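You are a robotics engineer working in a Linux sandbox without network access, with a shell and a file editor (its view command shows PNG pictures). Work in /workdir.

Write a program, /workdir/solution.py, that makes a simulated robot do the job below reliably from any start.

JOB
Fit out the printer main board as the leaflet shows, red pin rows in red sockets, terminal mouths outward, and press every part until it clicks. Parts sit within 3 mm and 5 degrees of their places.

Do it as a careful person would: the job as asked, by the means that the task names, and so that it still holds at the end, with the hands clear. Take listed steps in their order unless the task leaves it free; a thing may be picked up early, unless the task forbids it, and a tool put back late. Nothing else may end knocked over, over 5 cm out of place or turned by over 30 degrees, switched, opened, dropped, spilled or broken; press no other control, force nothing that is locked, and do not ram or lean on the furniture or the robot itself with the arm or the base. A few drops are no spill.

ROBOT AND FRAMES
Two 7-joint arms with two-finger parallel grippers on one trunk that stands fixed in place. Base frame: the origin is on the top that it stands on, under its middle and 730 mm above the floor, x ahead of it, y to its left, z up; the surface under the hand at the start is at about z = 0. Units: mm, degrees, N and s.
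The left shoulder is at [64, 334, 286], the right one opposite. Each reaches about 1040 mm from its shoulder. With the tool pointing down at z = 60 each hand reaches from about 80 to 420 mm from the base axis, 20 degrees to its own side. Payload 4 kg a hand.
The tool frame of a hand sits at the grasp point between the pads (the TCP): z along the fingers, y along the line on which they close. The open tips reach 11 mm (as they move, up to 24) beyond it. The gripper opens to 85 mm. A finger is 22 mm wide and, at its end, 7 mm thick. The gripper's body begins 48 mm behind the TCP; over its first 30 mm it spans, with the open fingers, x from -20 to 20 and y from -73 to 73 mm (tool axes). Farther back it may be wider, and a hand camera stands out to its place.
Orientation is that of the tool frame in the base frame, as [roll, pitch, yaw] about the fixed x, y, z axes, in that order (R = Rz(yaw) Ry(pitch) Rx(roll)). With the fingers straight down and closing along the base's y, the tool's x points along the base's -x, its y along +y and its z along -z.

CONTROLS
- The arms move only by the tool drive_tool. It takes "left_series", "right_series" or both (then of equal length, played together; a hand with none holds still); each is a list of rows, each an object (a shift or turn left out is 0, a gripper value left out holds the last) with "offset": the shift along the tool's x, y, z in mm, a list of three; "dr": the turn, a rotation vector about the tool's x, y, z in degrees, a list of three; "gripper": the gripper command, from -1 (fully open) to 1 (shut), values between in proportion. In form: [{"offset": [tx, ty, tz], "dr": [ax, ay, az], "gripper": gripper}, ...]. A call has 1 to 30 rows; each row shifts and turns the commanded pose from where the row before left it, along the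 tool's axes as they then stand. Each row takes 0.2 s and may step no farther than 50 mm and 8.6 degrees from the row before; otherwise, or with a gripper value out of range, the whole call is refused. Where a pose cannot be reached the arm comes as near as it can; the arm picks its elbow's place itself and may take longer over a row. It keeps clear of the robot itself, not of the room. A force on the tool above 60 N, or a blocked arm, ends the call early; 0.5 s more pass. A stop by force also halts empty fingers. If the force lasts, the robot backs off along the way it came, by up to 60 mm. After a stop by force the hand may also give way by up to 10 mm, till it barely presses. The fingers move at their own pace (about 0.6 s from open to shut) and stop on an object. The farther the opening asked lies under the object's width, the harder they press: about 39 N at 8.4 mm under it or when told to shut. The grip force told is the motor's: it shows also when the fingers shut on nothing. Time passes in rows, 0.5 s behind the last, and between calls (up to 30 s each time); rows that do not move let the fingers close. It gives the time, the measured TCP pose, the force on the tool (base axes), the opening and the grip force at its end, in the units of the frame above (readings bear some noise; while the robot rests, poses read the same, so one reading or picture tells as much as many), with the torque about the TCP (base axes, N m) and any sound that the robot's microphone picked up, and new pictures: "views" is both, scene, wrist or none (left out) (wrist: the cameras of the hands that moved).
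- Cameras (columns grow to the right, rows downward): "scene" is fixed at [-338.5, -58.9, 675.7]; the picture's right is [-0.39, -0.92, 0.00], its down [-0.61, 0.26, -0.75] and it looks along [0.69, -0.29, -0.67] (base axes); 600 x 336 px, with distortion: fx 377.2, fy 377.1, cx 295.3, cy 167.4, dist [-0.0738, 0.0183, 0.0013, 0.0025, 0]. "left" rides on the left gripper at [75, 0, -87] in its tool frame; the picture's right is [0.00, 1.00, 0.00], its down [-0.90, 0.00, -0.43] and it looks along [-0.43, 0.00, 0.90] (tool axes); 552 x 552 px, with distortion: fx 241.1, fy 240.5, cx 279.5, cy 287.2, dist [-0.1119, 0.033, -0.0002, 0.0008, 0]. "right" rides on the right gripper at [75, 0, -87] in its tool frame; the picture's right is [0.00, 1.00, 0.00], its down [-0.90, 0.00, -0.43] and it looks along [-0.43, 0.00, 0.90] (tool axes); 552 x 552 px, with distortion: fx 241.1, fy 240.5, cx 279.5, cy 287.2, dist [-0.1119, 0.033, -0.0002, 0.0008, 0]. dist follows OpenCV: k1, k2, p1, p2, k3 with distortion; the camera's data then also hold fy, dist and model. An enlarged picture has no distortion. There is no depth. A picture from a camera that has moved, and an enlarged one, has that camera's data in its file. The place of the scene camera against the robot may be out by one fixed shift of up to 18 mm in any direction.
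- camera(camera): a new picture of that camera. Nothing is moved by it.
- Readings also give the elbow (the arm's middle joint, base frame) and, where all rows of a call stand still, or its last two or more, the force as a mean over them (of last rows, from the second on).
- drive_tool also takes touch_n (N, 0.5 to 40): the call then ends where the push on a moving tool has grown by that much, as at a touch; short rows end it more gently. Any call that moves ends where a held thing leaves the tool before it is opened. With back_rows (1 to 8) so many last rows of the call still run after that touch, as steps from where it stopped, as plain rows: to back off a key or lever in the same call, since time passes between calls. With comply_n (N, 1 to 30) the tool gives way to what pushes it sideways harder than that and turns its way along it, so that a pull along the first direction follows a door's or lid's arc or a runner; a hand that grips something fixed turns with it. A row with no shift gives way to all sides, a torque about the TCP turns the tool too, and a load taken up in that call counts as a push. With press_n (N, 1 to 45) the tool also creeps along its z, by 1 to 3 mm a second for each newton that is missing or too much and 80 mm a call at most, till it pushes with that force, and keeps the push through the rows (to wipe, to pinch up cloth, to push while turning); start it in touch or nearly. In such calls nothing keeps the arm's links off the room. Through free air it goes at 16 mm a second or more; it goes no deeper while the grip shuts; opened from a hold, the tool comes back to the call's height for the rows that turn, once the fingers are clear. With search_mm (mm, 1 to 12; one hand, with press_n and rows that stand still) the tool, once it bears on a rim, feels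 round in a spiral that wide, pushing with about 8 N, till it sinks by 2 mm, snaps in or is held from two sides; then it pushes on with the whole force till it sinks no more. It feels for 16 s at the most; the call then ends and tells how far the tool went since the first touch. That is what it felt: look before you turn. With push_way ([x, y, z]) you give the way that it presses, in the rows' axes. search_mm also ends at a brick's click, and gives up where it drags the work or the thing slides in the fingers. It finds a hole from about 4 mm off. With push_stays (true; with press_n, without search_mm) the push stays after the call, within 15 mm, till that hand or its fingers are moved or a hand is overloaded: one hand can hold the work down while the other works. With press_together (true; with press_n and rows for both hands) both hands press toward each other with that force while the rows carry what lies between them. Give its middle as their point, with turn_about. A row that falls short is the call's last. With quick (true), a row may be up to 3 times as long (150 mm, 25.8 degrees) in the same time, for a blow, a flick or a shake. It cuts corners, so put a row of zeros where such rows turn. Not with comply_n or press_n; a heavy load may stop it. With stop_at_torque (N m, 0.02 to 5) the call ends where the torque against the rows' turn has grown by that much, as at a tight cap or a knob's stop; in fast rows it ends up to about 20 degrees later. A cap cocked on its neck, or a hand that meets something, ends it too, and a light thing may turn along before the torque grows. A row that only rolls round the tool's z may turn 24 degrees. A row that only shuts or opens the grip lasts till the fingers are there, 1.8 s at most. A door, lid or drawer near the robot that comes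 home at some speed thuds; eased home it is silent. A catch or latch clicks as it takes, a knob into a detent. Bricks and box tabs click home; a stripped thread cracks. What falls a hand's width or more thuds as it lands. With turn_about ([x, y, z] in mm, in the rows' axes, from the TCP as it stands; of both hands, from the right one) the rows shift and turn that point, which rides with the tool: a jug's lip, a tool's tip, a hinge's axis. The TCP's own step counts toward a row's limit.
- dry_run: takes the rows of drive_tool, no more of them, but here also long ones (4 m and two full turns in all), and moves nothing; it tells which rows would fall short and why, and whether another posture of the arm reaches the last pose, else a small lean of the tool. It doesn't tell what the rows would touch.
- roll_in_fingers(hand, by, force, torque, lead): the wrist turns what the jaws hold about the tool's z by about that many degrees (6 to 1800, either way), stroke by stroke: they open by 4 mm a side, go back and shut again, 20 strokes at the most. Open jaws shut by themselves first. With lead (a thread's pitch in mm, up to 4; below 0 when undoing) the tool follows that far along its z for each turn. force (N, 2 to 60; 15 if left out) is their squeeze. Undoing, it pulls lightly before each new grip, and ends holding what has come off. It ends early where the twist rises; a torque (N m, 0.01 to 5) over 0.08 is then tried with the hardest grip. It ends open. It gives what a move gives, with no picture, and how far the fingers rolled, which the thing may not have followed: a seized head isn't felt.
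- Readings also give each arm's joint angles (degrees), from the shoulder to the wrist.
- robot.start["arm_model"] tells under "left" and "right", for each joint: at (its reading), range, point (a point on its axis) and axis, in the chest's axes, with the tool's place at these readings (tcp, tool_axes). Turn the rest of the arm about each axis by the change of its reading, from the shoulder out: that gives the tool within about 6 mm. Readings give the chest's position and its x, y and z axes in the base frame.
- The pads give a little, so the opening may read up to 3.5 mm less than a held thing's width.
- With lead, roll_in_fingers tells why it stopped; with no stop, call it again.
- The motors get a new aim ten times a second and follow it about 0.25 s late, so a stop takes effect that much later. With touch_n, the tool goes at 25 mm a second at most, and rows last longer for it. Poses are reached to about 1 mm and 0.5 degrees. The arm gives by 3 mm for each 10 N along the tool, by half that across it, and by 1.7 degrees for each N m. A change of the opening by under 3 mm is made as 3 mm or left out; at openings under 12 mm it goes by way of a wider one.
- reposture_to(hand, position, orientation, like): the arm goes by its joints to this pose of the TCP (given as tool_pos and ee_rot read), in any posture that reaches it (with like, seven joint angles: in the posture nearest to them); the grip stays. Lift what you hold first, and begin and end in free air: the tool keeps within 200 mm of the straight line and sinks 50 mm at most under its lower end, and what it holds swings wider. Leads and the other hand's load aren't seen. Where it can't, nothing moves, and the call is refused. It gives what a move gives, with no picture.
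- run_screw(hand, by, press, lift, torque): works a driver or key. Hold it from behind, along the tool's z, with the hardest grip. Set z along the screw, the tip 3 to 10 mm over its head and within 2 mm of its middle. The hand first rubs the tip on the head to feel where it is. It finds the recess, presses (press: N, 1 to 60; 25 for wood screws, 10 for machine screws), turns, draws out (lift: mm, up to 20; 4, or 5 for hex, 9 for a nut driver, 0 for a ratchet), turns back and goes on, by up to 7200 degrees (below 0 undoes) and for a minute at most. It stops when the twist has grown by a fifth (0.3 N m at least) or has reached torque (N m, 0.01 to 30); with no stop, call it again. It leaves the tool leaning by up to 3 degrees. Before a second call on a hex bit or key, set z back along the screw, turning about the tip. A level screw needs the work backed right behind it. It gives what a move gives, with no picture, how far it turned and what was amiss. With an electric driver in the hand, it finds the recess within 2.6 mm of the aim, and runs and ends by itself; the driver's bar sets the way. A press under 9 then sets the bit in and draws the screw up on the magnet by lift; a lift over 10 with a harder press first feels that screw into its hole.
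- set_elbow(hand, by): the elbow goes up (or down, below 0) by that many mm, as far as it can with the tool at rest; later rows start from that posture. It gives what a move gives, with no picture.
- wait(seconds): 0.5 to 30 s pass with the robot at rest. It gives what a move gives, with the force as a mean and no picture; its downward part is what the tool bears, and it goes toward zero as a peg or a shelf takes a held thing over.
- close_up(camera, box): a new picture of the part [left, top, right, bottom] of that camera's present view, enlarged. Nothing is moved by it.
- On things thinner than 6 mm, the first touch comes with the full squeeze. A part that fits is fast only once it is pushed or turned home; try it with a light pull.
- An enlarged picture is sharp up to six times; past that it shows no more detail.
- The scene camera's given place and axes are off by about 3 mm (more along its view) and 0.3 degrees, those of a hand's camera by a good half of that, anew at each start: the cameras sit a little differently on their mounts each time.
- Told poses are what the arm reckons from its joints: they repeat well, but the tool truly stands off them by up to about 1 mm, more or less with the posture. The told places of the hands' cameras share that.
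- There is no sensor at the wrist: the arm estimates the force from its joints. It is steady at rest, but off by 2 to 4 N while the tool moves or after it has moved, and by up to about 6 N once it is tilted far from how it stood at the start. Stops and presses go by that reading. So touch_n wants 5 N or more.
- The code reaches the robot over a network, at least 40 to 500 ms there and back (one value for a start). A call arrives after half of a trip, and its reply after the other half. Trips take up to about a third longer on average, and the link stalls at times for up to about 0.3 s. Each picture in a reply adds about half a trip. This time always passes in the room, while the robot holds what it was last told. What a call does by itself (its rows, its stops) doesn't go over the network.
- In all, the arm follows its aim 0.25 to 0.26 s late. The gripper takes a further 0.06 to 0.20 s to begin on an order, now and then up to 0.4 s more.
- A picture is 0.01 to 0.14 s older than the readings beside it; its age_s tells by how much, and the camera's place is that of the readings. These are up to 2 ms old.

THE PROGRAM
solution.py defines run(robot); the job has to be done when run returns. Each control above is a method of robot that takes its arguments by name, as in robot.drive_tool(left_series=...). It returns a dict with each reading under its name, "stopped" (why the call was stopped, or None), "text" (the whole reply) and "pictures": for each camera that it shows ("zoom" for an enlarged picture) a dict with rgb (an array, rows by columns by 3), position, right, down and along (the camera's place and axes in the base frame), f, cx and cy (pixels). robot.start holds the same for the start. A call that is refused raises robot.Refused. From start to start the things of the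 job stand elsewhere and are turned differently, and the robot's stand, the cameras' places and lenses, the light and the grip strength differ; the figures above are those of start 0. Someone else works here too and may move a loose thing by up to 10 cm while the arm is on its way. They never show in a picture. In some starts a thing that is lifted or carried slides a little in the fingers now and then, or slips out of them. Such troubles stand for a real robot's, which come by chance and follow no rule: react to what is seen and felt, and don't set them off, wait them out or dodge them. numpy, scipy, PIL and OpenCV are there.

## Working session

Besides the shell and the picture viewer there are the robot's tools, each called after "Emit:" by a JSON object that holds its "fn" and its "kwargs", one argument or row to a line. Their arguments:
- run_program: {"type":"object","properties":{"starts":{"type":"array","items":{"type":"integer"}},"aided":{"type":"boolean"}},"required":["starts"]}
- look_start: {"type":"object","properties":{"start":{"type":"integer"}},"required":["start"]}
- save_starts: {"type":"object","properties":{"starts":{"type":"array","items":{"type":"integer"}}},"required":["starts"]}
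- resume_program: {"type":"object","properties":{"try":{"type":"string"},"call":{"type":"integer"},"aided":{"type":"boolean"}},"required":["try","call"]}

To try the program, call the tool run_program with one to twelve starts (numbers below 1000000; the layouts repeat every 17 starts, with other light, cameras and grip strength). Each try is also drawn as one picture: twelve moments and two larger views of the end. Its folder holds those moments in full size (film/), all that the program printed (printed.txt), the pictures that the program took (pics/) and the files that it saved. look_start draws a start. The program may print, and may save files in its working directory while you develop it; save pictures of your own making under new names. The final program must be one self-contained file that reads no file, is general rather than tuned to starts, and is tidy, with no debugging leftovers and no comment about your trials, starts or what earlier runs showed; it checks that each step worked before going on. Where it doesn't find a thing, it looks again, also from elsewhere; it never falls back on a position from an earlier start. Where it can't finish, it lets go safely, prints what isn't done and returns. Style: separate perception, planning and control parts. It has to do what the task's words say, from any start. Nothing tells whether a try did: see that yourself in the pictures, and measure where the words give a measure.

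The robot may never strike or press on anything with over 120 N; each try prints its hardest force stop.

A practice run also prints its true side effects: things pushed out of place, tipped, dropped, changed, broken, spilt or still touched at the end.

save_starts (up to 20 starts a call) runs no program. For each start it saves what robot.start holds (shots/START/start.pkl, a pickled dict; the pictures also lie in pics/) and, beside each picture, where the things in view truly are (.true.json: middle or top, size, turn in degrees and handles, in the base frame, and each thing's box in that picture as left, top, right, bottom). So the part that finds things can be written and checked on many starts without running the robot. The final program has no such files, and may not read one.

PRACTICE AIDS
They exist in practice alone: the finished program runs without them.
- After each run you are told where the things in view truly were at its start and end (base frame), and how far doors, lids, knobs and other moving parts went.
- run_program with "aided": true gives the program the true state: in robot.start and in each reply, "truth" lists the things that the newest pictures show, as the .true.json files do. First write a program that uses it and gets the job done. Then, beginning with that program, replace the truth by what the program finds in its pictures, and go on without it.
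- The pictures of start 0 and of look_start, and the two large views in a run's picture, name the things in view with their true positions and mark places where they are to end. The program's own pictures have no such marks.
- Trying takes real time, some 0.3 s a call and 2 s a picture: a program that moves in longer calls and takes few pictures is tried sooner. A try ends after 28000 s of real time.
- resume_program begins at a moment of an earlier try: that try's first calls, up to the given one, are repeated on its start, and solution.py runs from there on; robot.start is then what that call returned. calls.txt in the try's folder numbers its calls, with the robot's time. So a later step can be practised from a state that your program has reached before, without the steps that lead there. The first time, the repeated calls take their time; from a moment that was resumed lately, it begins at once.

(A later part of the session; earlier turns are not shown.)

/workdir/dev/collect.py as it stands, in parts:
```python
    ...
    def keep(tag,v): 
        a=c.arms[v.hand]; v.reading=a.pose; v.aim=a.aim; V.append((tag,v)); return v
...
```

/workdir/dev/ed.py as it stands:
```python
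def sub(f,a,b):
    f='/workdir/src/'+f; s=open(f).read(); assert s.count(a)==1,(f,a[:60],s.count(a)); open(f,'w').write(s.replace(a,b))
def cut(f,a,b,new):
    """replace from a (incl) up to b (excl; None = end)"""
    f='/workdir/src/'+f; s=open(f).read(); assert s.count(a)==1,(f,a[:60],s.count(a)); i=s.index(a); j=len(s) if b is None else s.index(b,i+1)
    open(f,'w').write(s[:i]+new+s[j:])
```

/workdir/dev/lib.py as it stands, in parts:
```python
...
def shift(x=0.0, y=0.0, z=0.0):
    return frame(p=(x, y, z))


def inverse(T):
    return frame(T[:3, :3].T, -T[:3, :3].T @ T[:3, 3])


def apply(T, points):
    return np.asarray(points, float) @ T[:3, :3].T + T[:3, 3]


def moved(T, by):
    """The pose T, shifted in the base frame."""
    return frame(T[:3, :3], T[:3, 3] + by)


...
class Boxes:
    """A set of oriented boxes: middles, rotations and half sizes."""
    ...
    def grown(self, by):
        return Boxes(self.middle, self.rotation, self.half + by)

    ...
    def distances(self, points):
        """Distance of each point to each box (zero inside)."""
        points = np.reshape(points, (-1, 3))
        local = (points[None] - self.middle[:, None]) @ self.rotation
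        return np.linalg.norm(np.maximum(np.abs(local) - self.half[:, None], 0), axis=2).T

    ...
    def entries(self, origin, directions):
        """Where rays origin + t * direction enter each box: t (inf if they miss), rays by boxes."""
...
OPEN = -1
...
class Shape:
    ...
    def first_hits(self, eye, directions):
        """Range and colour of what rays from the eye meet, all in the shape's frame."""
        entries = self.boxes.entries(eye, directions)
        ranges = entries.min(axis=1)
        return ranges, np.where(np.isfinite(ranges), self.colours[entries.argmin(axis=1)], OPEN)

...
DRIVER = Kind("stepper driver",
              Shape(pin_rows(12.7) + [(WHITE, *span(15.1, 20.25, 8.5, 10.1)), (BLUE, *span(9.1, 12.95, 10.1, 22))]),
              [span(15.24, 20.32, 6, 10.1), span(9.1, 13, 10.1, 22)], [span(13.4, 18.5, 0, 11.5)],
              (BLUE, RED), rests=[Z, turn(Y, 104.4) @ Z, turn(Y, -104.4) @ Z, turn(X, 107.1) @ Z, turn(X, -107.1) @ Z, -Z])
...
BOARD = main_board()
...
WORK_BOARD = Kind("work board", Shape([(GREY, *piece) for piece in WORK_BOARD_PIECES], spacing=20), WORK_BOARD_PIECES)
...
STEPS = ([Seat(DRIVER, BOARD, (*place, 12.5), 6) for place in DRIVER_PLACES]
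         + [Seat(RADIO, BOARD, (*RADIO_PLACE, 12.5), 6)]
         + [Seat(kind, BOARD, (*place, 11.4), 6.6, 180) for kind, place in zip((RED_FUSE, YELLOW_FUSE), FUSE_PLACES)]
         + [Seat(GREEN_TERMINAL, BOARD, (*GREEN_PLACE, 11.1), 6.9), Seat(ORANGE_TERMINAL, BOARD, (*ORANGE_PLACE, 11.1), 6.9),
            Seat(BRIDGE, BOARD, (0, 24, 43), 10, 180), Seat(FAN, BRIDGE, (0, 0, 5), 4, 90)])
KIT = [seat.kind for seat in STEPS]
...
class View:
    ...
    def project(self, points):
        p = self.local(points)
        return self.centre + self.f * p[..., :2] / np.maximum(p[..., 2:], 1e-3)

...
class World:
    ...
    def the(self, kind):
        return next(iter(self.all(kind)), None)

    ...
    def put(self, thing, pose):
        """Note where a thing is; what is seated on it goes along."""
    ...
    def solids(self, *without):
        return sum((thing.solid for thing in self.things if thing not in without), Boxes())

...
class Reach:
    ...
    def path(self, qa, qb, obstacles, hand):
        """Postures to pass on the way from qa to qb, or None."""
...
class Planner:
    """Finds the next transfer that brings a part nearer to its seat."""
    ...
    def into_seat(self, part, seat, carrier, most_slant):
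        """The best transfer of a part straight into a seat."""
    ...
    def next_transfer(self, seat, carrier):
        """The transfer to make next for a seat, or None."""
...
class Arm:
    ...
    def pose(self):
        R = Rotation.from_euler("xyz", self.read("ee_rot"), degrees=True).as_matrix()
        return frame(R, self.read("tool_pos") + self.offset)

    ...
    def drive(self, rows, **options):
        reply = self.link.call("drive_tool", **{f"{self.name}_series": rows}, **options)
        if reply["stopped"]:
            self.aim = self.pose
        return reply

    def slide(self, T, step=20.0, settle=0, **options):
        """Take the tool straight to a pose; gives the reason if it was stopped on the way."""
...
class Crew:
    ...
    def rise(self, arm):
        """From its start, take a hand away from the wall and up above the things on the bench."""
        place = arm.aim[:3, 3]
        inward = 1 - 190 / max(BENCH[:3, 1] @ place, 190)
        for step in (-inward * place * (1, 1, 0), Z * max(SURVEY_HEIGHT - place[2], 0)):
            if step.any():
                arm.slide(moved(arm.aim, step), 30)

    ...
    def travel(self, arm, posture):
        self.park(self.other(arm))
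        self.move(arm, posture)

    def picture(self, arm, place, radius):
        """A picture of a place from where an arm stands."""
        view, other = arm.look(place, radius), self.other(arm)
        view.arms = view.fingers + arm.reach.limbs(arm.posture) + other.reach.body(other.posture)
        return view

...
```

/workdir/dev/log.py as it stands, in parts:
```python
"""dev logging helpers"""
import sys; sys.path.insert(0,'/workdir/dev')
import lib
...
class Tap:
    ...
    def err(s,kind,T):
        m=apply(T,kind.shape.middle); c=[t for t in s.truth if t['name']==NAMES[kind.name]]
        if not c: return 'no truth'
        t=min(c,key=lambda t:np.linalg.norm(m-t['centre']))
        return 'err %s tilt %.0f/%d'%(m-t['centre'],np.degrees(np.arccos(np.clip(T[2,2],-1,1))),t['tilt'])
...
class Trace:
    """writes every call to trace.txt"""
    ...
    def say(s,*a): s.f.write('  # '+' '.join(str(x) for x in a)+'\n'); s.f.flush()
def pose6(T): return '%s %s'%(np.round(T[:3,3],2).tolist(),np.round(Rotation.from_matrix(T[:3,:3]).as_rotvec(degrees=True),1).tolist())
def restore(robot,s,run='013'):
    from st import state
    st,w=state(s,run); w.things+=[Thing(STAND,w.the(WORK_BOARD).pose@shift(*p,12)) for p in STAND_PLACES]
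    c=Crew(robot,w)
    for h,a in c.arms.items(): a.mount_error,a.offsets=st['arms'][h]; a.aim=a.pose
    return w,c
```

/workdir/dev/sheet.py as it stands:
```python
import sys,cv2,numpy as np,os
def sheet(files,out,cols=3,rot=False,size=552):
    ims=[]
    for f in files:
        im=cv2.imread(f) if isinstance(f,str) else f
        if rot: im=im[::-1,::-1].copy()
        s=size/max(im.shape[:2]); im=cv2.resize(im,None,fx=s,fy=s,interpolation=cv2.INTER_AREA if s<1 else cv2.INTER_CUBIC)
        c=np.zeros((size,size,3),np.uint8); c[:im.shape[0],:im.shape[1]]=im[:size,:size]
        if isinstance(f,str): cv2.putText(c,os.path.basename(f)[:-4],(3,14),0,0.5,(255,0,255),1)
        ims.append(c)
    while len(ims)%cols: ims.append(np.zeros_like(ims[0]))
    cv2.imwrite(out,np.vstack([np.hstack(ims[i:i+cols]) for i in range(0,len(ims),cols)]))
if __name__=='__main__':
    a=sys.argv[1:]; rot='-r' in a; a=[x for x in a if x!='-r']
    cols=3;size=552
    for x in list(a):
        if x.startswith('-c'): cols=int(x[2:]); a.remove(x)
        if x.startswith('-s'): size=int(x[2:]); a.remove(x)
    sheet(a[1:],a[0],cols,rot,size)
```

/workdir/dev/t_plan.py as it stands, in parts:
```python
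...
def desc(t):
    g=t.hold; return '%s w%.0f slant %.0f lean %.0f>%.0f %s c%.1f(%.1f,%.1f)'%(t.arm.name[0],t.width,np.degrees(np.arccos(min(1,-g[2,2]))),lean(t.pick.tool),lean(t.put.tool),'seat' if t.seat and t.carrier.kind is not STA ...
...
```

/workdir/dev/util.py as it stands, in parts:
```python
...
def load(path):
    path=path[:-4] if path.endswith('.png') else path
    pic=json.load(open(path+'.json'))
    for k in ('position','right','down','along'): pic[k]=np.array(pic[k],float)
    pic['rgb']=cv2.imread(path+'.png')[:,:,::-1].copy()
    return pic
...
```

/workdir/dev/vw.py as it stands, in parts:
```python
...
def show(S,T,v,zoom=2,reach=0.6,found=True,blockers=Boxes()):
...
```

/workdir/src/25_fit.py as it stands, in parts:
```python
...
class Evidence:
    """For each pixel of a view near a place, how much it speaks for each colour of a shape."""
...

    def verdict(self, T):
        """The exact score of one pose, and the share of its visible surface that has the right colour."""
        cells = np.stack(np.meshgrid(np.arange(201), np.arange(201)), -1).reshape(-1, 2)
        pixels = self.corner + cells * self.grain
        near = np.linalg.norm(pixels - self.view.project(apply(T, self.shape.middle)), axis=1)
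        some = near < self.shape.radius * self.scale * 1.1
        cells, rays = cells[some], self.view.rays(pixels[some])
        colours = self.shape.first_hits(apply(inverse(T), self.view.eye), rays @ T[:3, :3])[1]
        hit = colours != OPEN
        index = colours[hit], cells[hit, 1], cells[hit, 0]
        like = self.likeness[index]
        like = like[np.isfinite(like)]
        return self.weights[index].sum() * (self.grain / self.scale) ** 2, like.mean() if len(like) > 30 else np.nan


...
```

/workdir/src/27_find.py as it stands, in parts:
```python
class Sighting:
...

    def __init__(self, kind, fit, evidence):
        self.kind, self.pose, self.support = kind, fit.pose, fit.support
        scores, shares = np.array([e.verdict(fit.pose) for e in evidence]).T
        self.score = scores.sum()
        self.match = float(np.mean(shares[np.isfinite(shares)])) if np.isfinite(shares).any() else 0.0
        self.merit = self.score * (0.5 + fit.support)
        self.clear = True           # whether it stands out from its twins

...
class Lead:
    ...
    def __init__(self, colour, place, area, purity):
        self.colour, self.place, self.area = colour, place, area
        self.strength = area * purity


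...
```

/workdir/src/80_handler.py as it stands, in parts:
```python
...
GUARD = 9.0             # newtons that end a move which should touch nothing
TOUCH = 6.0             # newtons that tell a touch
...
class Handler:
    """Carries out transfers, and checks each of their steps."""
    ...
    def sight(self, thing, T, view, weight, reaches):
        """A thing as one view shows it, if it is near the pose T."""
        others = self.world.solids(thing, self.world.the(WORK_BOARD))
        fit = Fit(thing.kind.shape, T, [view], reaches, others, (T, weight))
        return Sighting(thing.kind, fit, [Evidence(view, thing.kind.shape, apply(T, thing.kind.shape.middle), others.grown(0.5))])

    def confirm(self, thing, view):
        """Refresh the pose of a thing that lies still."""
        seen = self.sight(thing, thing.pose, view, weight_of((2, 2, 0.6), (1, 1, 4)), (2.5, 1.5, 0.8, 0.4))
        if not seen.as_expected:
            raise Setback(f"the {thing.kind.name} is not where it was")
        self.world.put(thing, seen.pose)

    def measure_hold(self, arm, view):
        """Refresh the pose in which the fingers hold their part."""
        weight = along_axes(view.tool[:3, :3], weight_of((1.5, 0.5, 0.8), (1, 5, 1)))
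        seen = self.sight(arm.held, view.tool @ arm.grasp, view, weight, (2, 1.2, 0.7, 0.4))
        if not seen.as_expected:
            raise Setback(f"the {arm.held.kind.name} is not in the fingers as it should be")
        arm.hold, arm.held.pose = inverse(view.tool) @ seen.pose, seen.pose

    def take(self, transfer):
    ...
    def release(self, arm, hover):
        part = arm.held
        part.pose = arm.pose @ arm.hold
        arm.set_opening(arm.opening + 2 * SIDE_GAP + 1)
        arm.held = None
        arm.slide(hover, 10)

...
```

```bash
cd /workdir && tail -32 runs/016_start0/trace.txt; tail -24 runs/016_start0/texts.txt | cut -c1-300; cd dev; cat > t6.py <<'EOF'
from vw import *
K=pickle.load(open('/workdir/runs/016_start0/keep.pkl','rb'))
ims=[]
for n,name,T,v,P in K[-3:]:
    S={k.name:k for k in KIT+[BOARD]}[name].shape
    ims.append(cv2.resize(show(S,P,v),(700,700)))
cv2.imwrite('/workdir/v/a.png',np.hstack([ims[0],ims[2]]))
EOF
python3 t6.py
```

```text
    {'5.90 times; it has an f, cx and cy of its own': ''}
  # sight stepper driver m 0.86 s 0.73 step [0.05, -0.07, -0.02] [-0.3, -1.2, 0.1] err [-0.12  0.85  0.51] tilt 1/2
  # hold [0.04, -0.05, 38.4] [-126.6, 126.9, 1.5] planned [0.0, 0.0, 38.4] [127.3, -127.3, -0.0]
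11 t19.0 r51 reposture l   -> p[ 208.8 -109.4  110.8] F[ 0.8 -0.9 -1.6] gap 9.2 
12 t20.9 r57 reposture l   -> p[ 247.4 -198.1  133.2] F[-0.6  0.4 -1.7] gap 9.2 
13 t22.0 r60 reposture l   -> p[ 247.2 -197.4  102.7] F[1.2 0.2 0.3] gap 9.2 
14 t22.0 r61 close_up l  {'box': [191, 208, 368, 386]} -> p[ 247.2 -197.4  102.7] F[1.2 0.2 0.3] gap 9.2 
    {'3.00 times; it has an f, cx and cy of its own': ''}
  # sight stepper driver m 0.74 s 0.71 step [0.05, -0.21, -0.06] [-0.6, -1.5, 0.1] err [-0.49  1.26 -0.51] tilt 1/1
  # sight main board m 0.88 s 0.53 step [-0.52, -0.03, -0.02] [0.0, 0.0, 0.2] err [-0.18  1.35 -0.52] tilt 0/0
  # rel [0.72, 0.4, 40.0] [-0.4, -1.4, -0.1] hold [0.18, -0.05, 38.44] [-126.7, 126.9, 2.3]
15 t23.9 r65 drive_too l 3 rows [ 0.43 -0.59 21.96] g[]  -> p[ 247.4 -197.9   81.1] F[0.5 1.3 0.7] gap 9.2 
16 t25.3 r69 drive_too l 4 rows [ 0.08 -0.24  9.  ] g[] {'touch_n': 9.0} -> p[ 247.7 -198.1   71.7] F[ 0.2 -0.2  0.4] gap 9.2 
17 t25.3 r71 close_up l  {'box': [214, 243, 345, 374]} -> p[ 247.7 -198.1   71.7] F[ 0.2 -0.2  0.4] gap 9.2 
    {'4.12 times; it has an f, cx and cy of its own': ''}
  # sight stepper driver m 0.45 s 0.63 step [-0.04, -0.22, -0.06] [-0.8, -1.3, 0.2] err [-0.77  1.28 -0.7 ] tilt 0/0
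  # sight main board m 0.89 s 0.47 step [-0.05, -0.2, 0.02] [0.1, -0.1, -0.0] err [-0.43  1.24 -0.5 ] tilt 0/0
  # rel [0.33, 0.47, 8.82] [-0.3, 0.1, 0.0] hold [0.19, 0.04, 38.44] [-126.8, 127.2, 2.2]
18 t26.7 r74 drive_too l 1 rows [ 0.4   0.17 -0.02] g[]  -> p[ 247.8 -198.2   72.1] F[ 0.2 -0.3  0.4] gap 9.2 
  # by reading [0.63, 0.46, 9.18] [-0.3, 0.0, 0.1]
19 t27.5 r76 drive_too l 1 rows [0.68 0.63 0.  ] g[]  -> p[ 245.7 -198.6   72.1] F[0.6 0.6 0.8] gap 9.2 
  # by reading [-0.58, -1.31, 9.18] [-0.3, 0.0, 0.1]
20 t28.4 r78 drive_too l 1 rows [-1.09 -0.57  0.  ] g[]  -> p[ 247.2 -197.8   71.6] F[0.3 0.3 0.3] gap 9.2 
  # by reading [-0.08, 0.31, 8.68] [-0.3, 0.0, 0.1]
21 t29.3 r81 drive_too l 1 rows [ 0.54 -0.08 -0.01] g[]  -> p[ 247.1 -197.9   71.7] F[0.3 0.2 0.4] gap 9.2 
  # by reading [-0.08, 0.17, 8.78] [-0.3, 0.0, 0.1]
22 t32.6 r91 drive_too l 12 rows [ 0.17 -0.25 12.  ] g[] {'touch_n': 6.0} -> p[ 247.2 -198.2   63.9] F[-0.1 -0.6  1.6] gap 9.2 stopped in row 12 (left hand): the force on the tool changed by as much as was asked; the commanded pose now lies on the row's line, as far along as the tool got
    {'stopped in row 12 (left hand)': "the force on the tool changed by as much as was asked; the commanded pose now lies on the row's line, as far along as the tool got"}
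  # by reading [0.19, 0.01, 0.98] [-0.3, 0.0, 0.1]
23 t32.6 r93 close_up l  {'box': [212, 245, 347, 380]} -> p[ 247.2 -198.2   63.9] F[-0.1 -0.6  1.6] gap 9.2 
    {'3.99 times; it has an f, cx and cy of its own': ''}
  # sight stepper driver m 0.00 s 0.66 step [0.06, -0.25, -0.04] [-0.8, -1.0, 0.1] err [ 0.26  0.73 -0.29] tilt 0/0
--- 22
t: 32.6
left_tool_pos: [247.2, -198.2, 63.9]
left_ee_rot: [178.8, 0.5, -135.1]
left_contact_force: [-0.1, -0.6, 1.6]
left_torque: [0.08, -0.12, -0.02]
left_finger_gap: 9.2
left_finger_force: 38.6
left_joint angles: [69.4, 48.9, -1.6, 78.2, 1.4, 54.3, 63.7]
left_elbow: [176.0, 35.0, 563.0]
right_tool_pos: [260.2, -660.3, 339.4]
right_ee_rot: [179.8, -0.1, 134.9]
right_contact_force: [0.3, -0.6, -1.8]
right_torque: [0.11, 0.08, 0.05]
right_finger_gap: 85.2
right_finger_force: 0.1
right_joint angles: [-13.4, 14.6, 59.5, 90.2, -12.8, 82.6, -151.4]
right_elbow: [166.1, -364.1, 692.1]
left joints allow a turn about the tool's z of: [150.0, -280.0]
chest position: [-0.1, 0.2, 285.8]
chest axes: [[1.0, 0.0, 0.0], [0.0, 1.0, 0.0], [0.0, 0.0, 1.0]]
stopped in row 12 (left hand): the force on the tool changed by as much as was asked; the commanded pose now lies on the row's line, as far along as the tool got
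--- 23
3.99 times; it has an f, cx and cy of its own
```

View /workdir/runs/016_start0/pics/028_zoom.png

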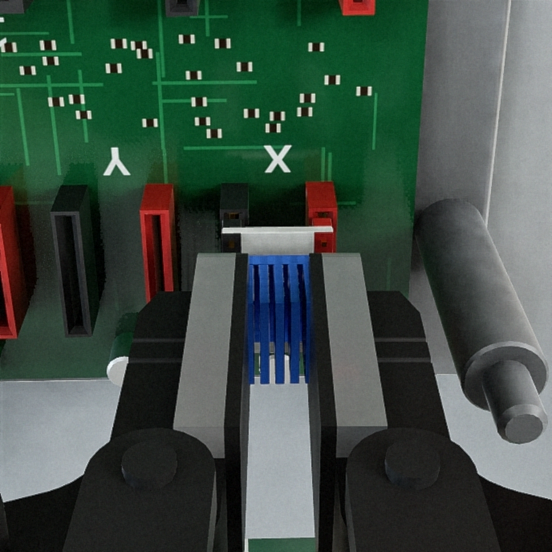

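```bash
ls /workdir/runs/016_start0/pics/
```

```text
000_left.json
000_left.png
000_right.json
000_right.png
000_scene.json
000_scene.png
006_zoom.json
006_zoom.png
012_zoom.json
012_zoom.png
017_zoom.json
017_zoom.png
021_zoom.json
021_zoom.png
028_zoom.json
028_zoom.png
```

```bash
cd /workdir && cat > /tmp/e1.py <<'EOF'
import sys; sys.path.insert(0,'/workdir/dev')
from ed import *
cut('25_fit.py','''    def verdict(self, T):''','''        index = colours[hit]''','''    def verdict(self, T, blockers):
        """The exact score of one pose, and the share of its visible surface that has the right colour."""
        cells = np.stack(np.meshgrid(np.arange(201), np.arange(201)), -1).reshape(-1, 2)
        pixels = self.corner + cells * self.grain
        near = np.linalg.norm(pixels - self.view.project(apply(T, self.shape.middle)), axis=1)
        some = near < self.shape.radius * self.scale * 1.1
        cells, rays = cells[some], self.view.rays(pixels[some])
        ranges, colours = self.shape.first_hits(apply(inverse(T), self.view.eye), rays @ T[:3, :3])
        hit = colours != OPEN
        if len(blockers):
            hit[hit] = blockers.entries(self.view.eye, rays[hit]).min(axis=1) > ranges[hit] - 0.8
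''')
sub('27_find.py','def __init__(self, kind, fit, evidence):','def __init__(self, kind, fit, evidence, blockers=Boxes()):')
sub('27_find.py','e.verdict(fit.pose)','e.verdict(fit.pose, blockers)')
sub('80_handler.py','''[Evidence(view, thing.kind.shape, apply(T, thing.kind.shape.middle), others.grown(0.5))])''','''[Evidence(view, thing.kind.shape, apply(T, thing.kind.shape.middle))], others)''')
sub('80_handler.py','''        others = self.world.solids(thing, self.world.the(WORK_BOARD))
''','''        others = self.world.solids(thing, self.world.the(WORK_BOARD))
        others = others[others.distances(apply(T, thing.kind.shape.middle))[0] < thing.kind.shape.radius + 60]
''')
EOF
python3 /tmp/e1.py && python3 dev/build.py
cat > solution.py <<'EOF'
import sys; sys.path.insert(0,'/workdir/dev')
from log import *
from t_plan import desc
def run(robot):
    w,c=restore(robot,0); tr=Trace(c); tap=Tap(c.link); p=Planner(c); h=Handler(c); keep=[]
    sight=h.sight
    def sight2(thing,T,view,weight,reaches):
        r=sight(thing,T,view,weight,reaches); keep.append((tr.n,thing.kind.name,T,view,r.pose))
        tr.say('sight',thing.kind.name,'m %.2f s %.2f'%(r.match,r.support),'step',pose6(inverse(T)@r.pose),tap.err(thing.kind,r.pose)); r.match=r.support=1; return r
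    h.sight=sight2
    for a in c.arms.values(): c.rise(a)
    board=w.the(BOARD)
    for k,(seat,off) in enumerate(((STEPS[0],0),(STEPS[1],2.2),(STEPS[5],0),(STEPS[6],0))):
      try:
        t=p.into_seat(w.the(seat.kind),seat,board,50) if seat.kind is not DRIVER else p.next_transfer(seat,board); tr.say(desc(t)); arm,part=t.arm,t.part
        h.take(t); tr.say('hold',pose6(arm.hold),'planned',pose6(t.hold))
        c.travel(arm,t.put.posture)
        local=inverse(board.pose)@t.goal
        def look(r):
            part.pose=arm.pose@arm.hold
            v=c.picture(arm,(part.middle+apply(board.pose,local[:3,3]))/2,r); h.measure_hold(arm,v); h.confirm(board,v)
            tr.say('rel',pose6(inverse(board.pose@local)@part.pose),'hold',pose6(arm.hold))
        def tool(z,dx=0): return board.pose@local@shift(dx,0,z)@inverse(arm.hold)
        def rel(): tr.say('by reading',pose6(inverse(board.pose@local)@arm.pose@arm.hold))
        look(60)
        arm.slide(tool(seat.depth+12),10); arm.slide(tool(seat.depth+3),3,touch_n=GUARD); look(40)
        def settle(T):
            arm.slide(T,3); rel()
            for i in range(3):
                e=(T[:3,3]-arm.pose[:3,3])*(1,1,0)
                if np.linalg.norm(e)<0.35: break
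                arm.slide(moved(arm.aim,0.7*e)); rel()
        settle(tool(seat.depth+3,off))
        arm.slide(moved(arm.aim,-(seat.depth+6)*Z),1,touch_n=TOUCH); rel(); look(40)
        if off:
            arm.slide(moved(arm.aim,3*Z),3); settle(tool(seat.depth+3,1.0))
            arm.slide(moved(arm.aim,-(seat.depth+6)*Z),1,touch_n=TOUCH); rel(); look(40)
        if k==0 or k==3:
          for i in range(9):
            arm.slide(moved(arm.aim,-2.5*Z),1.3); rel()
            if np.linalg.norm(arm.force)>42 or c.link.heard: break
        elif k==1:
            arm.slide(moved(arm.aim,-25*Z),2,touch_n=40); rel()
        else:
            arm.drive([{}]*8,press_n=42); rel(); arm.aim=arm.pose
        tr.say('heard',c.link.heard); c.link.heard=[]
        look(40)
        arm.slide(moved(arm.pose,0*Z),3); rel()
        h.release(arm,moved(arm.pose,35*Z)); part.pose=board.pose@local; part.seat=seat
        v=c.picture(arm,part.middle,35); h.confirm(board,v); h.confirm(part,v); tr.say('final',pose6(inverse(board.pose@local)@part.pose))
      except Setback as e: print('setback',e); break
    for x in keep: x[3].__dict__.pop('smooth',None)
    pickle.dump(keep,open('keep.pkl','wb')); print(round(time.process_time()),time.time()-tr.t0)
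EOF
```

```text
(no output)
```

Emit:
{"fn": "run_program", "kwargs": {
  "starts": [0],
  "aided": true
}}

```text
start 0: the program ran to its end; ended at 175 s after 118 calls; force stops 0; side effects: none; picture: runs/017_start0/film.png
truly, at the start (base frame, mm): printer main board middle [263.0, -249.0, 39.0], turned -45.0 degrees; stepper driver middle [228.0, -79.0, 19.0], turned -162.0 degrees; stepper driver middle [211.0, -18.0, 7.0], turned -24.0 degrees; stepper driver middle [209.0, -110.0, 23.0], turned -45.0 degrees; stepper driver middle [35.0, -202.0, 11.0], turned 105.0 degrees; stepper driver middle [169.0, 15.0, 11.0], turned 43.0 degrees; radio module middle [105.0, -28.0, 19.0], turned -9.0 degrees; board fuse middle [205.0, -341.0, 14.0], turned -173.0 degrees; board fuse middle [327.0, -176.0, 14.0], turned 143.0 degrees; terminal block middle [303.0, -386.0, 19.0], turned 43.0 degrees; terminal block middle [339.0, -335.0, 19.0], turned -79.0 degrees; fan bridge middle [81.0, -180.0, 26.0], turned -45.0 degrees; driver fan middle [227.0, -397.0, 15.0], turned -52.0 degrees; main board leaflet middle [470.0, -93.0, 133.0], turned -50.0 degrees; small work board middle [247.0, -247.0, 11.0], turned -45.0 degrees
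truly, at the end (base frame, mm): printer main board middle [262.0, -245.0, 39.0], turned -46.0 degrees; stepper driver middle [228.0, -80.0, 19.0], turned -162.0 degrees; stepper driver middle [211.0, -18.0, 7.0], turned -24.0 degrees; stepper driver middle [245.0, -194.0, 36.0], turned -46.0 degrees; stepper driver middle [35.0, -202.0, 11.0], turned 104.0 degrees; stepper driver middle [264.0, -214.0, 33.0], turned -46.0 degrees; radio module middle [210.0, -230.0, 31.0], turned -45.0 degrees; board fuse middle [245.0, -255.0, 33.0], turned -46.0 degrees; board fuse middle [327.0, -176.0, 14.0], turned 143.0 degrees; terminal block middle [303.0, -386.0, 19.0], turned 43.0 degrees; terminal block middle [339.0, -335.0, 19.0], turned -79.0 degrees; fan bridge middle [81.0, -181.0, 26.0], turned -45.0 degrees; driver fan middle [227.0, -397.0, 15.0], turned -51.0 degrees; small work board middle [248.0, -248.0, 11.0], turned -45.0 degrees; main board leaflet middle [470.0, -93.0, 133.0], turned -50.0 degrees
12 639.646595954895
```

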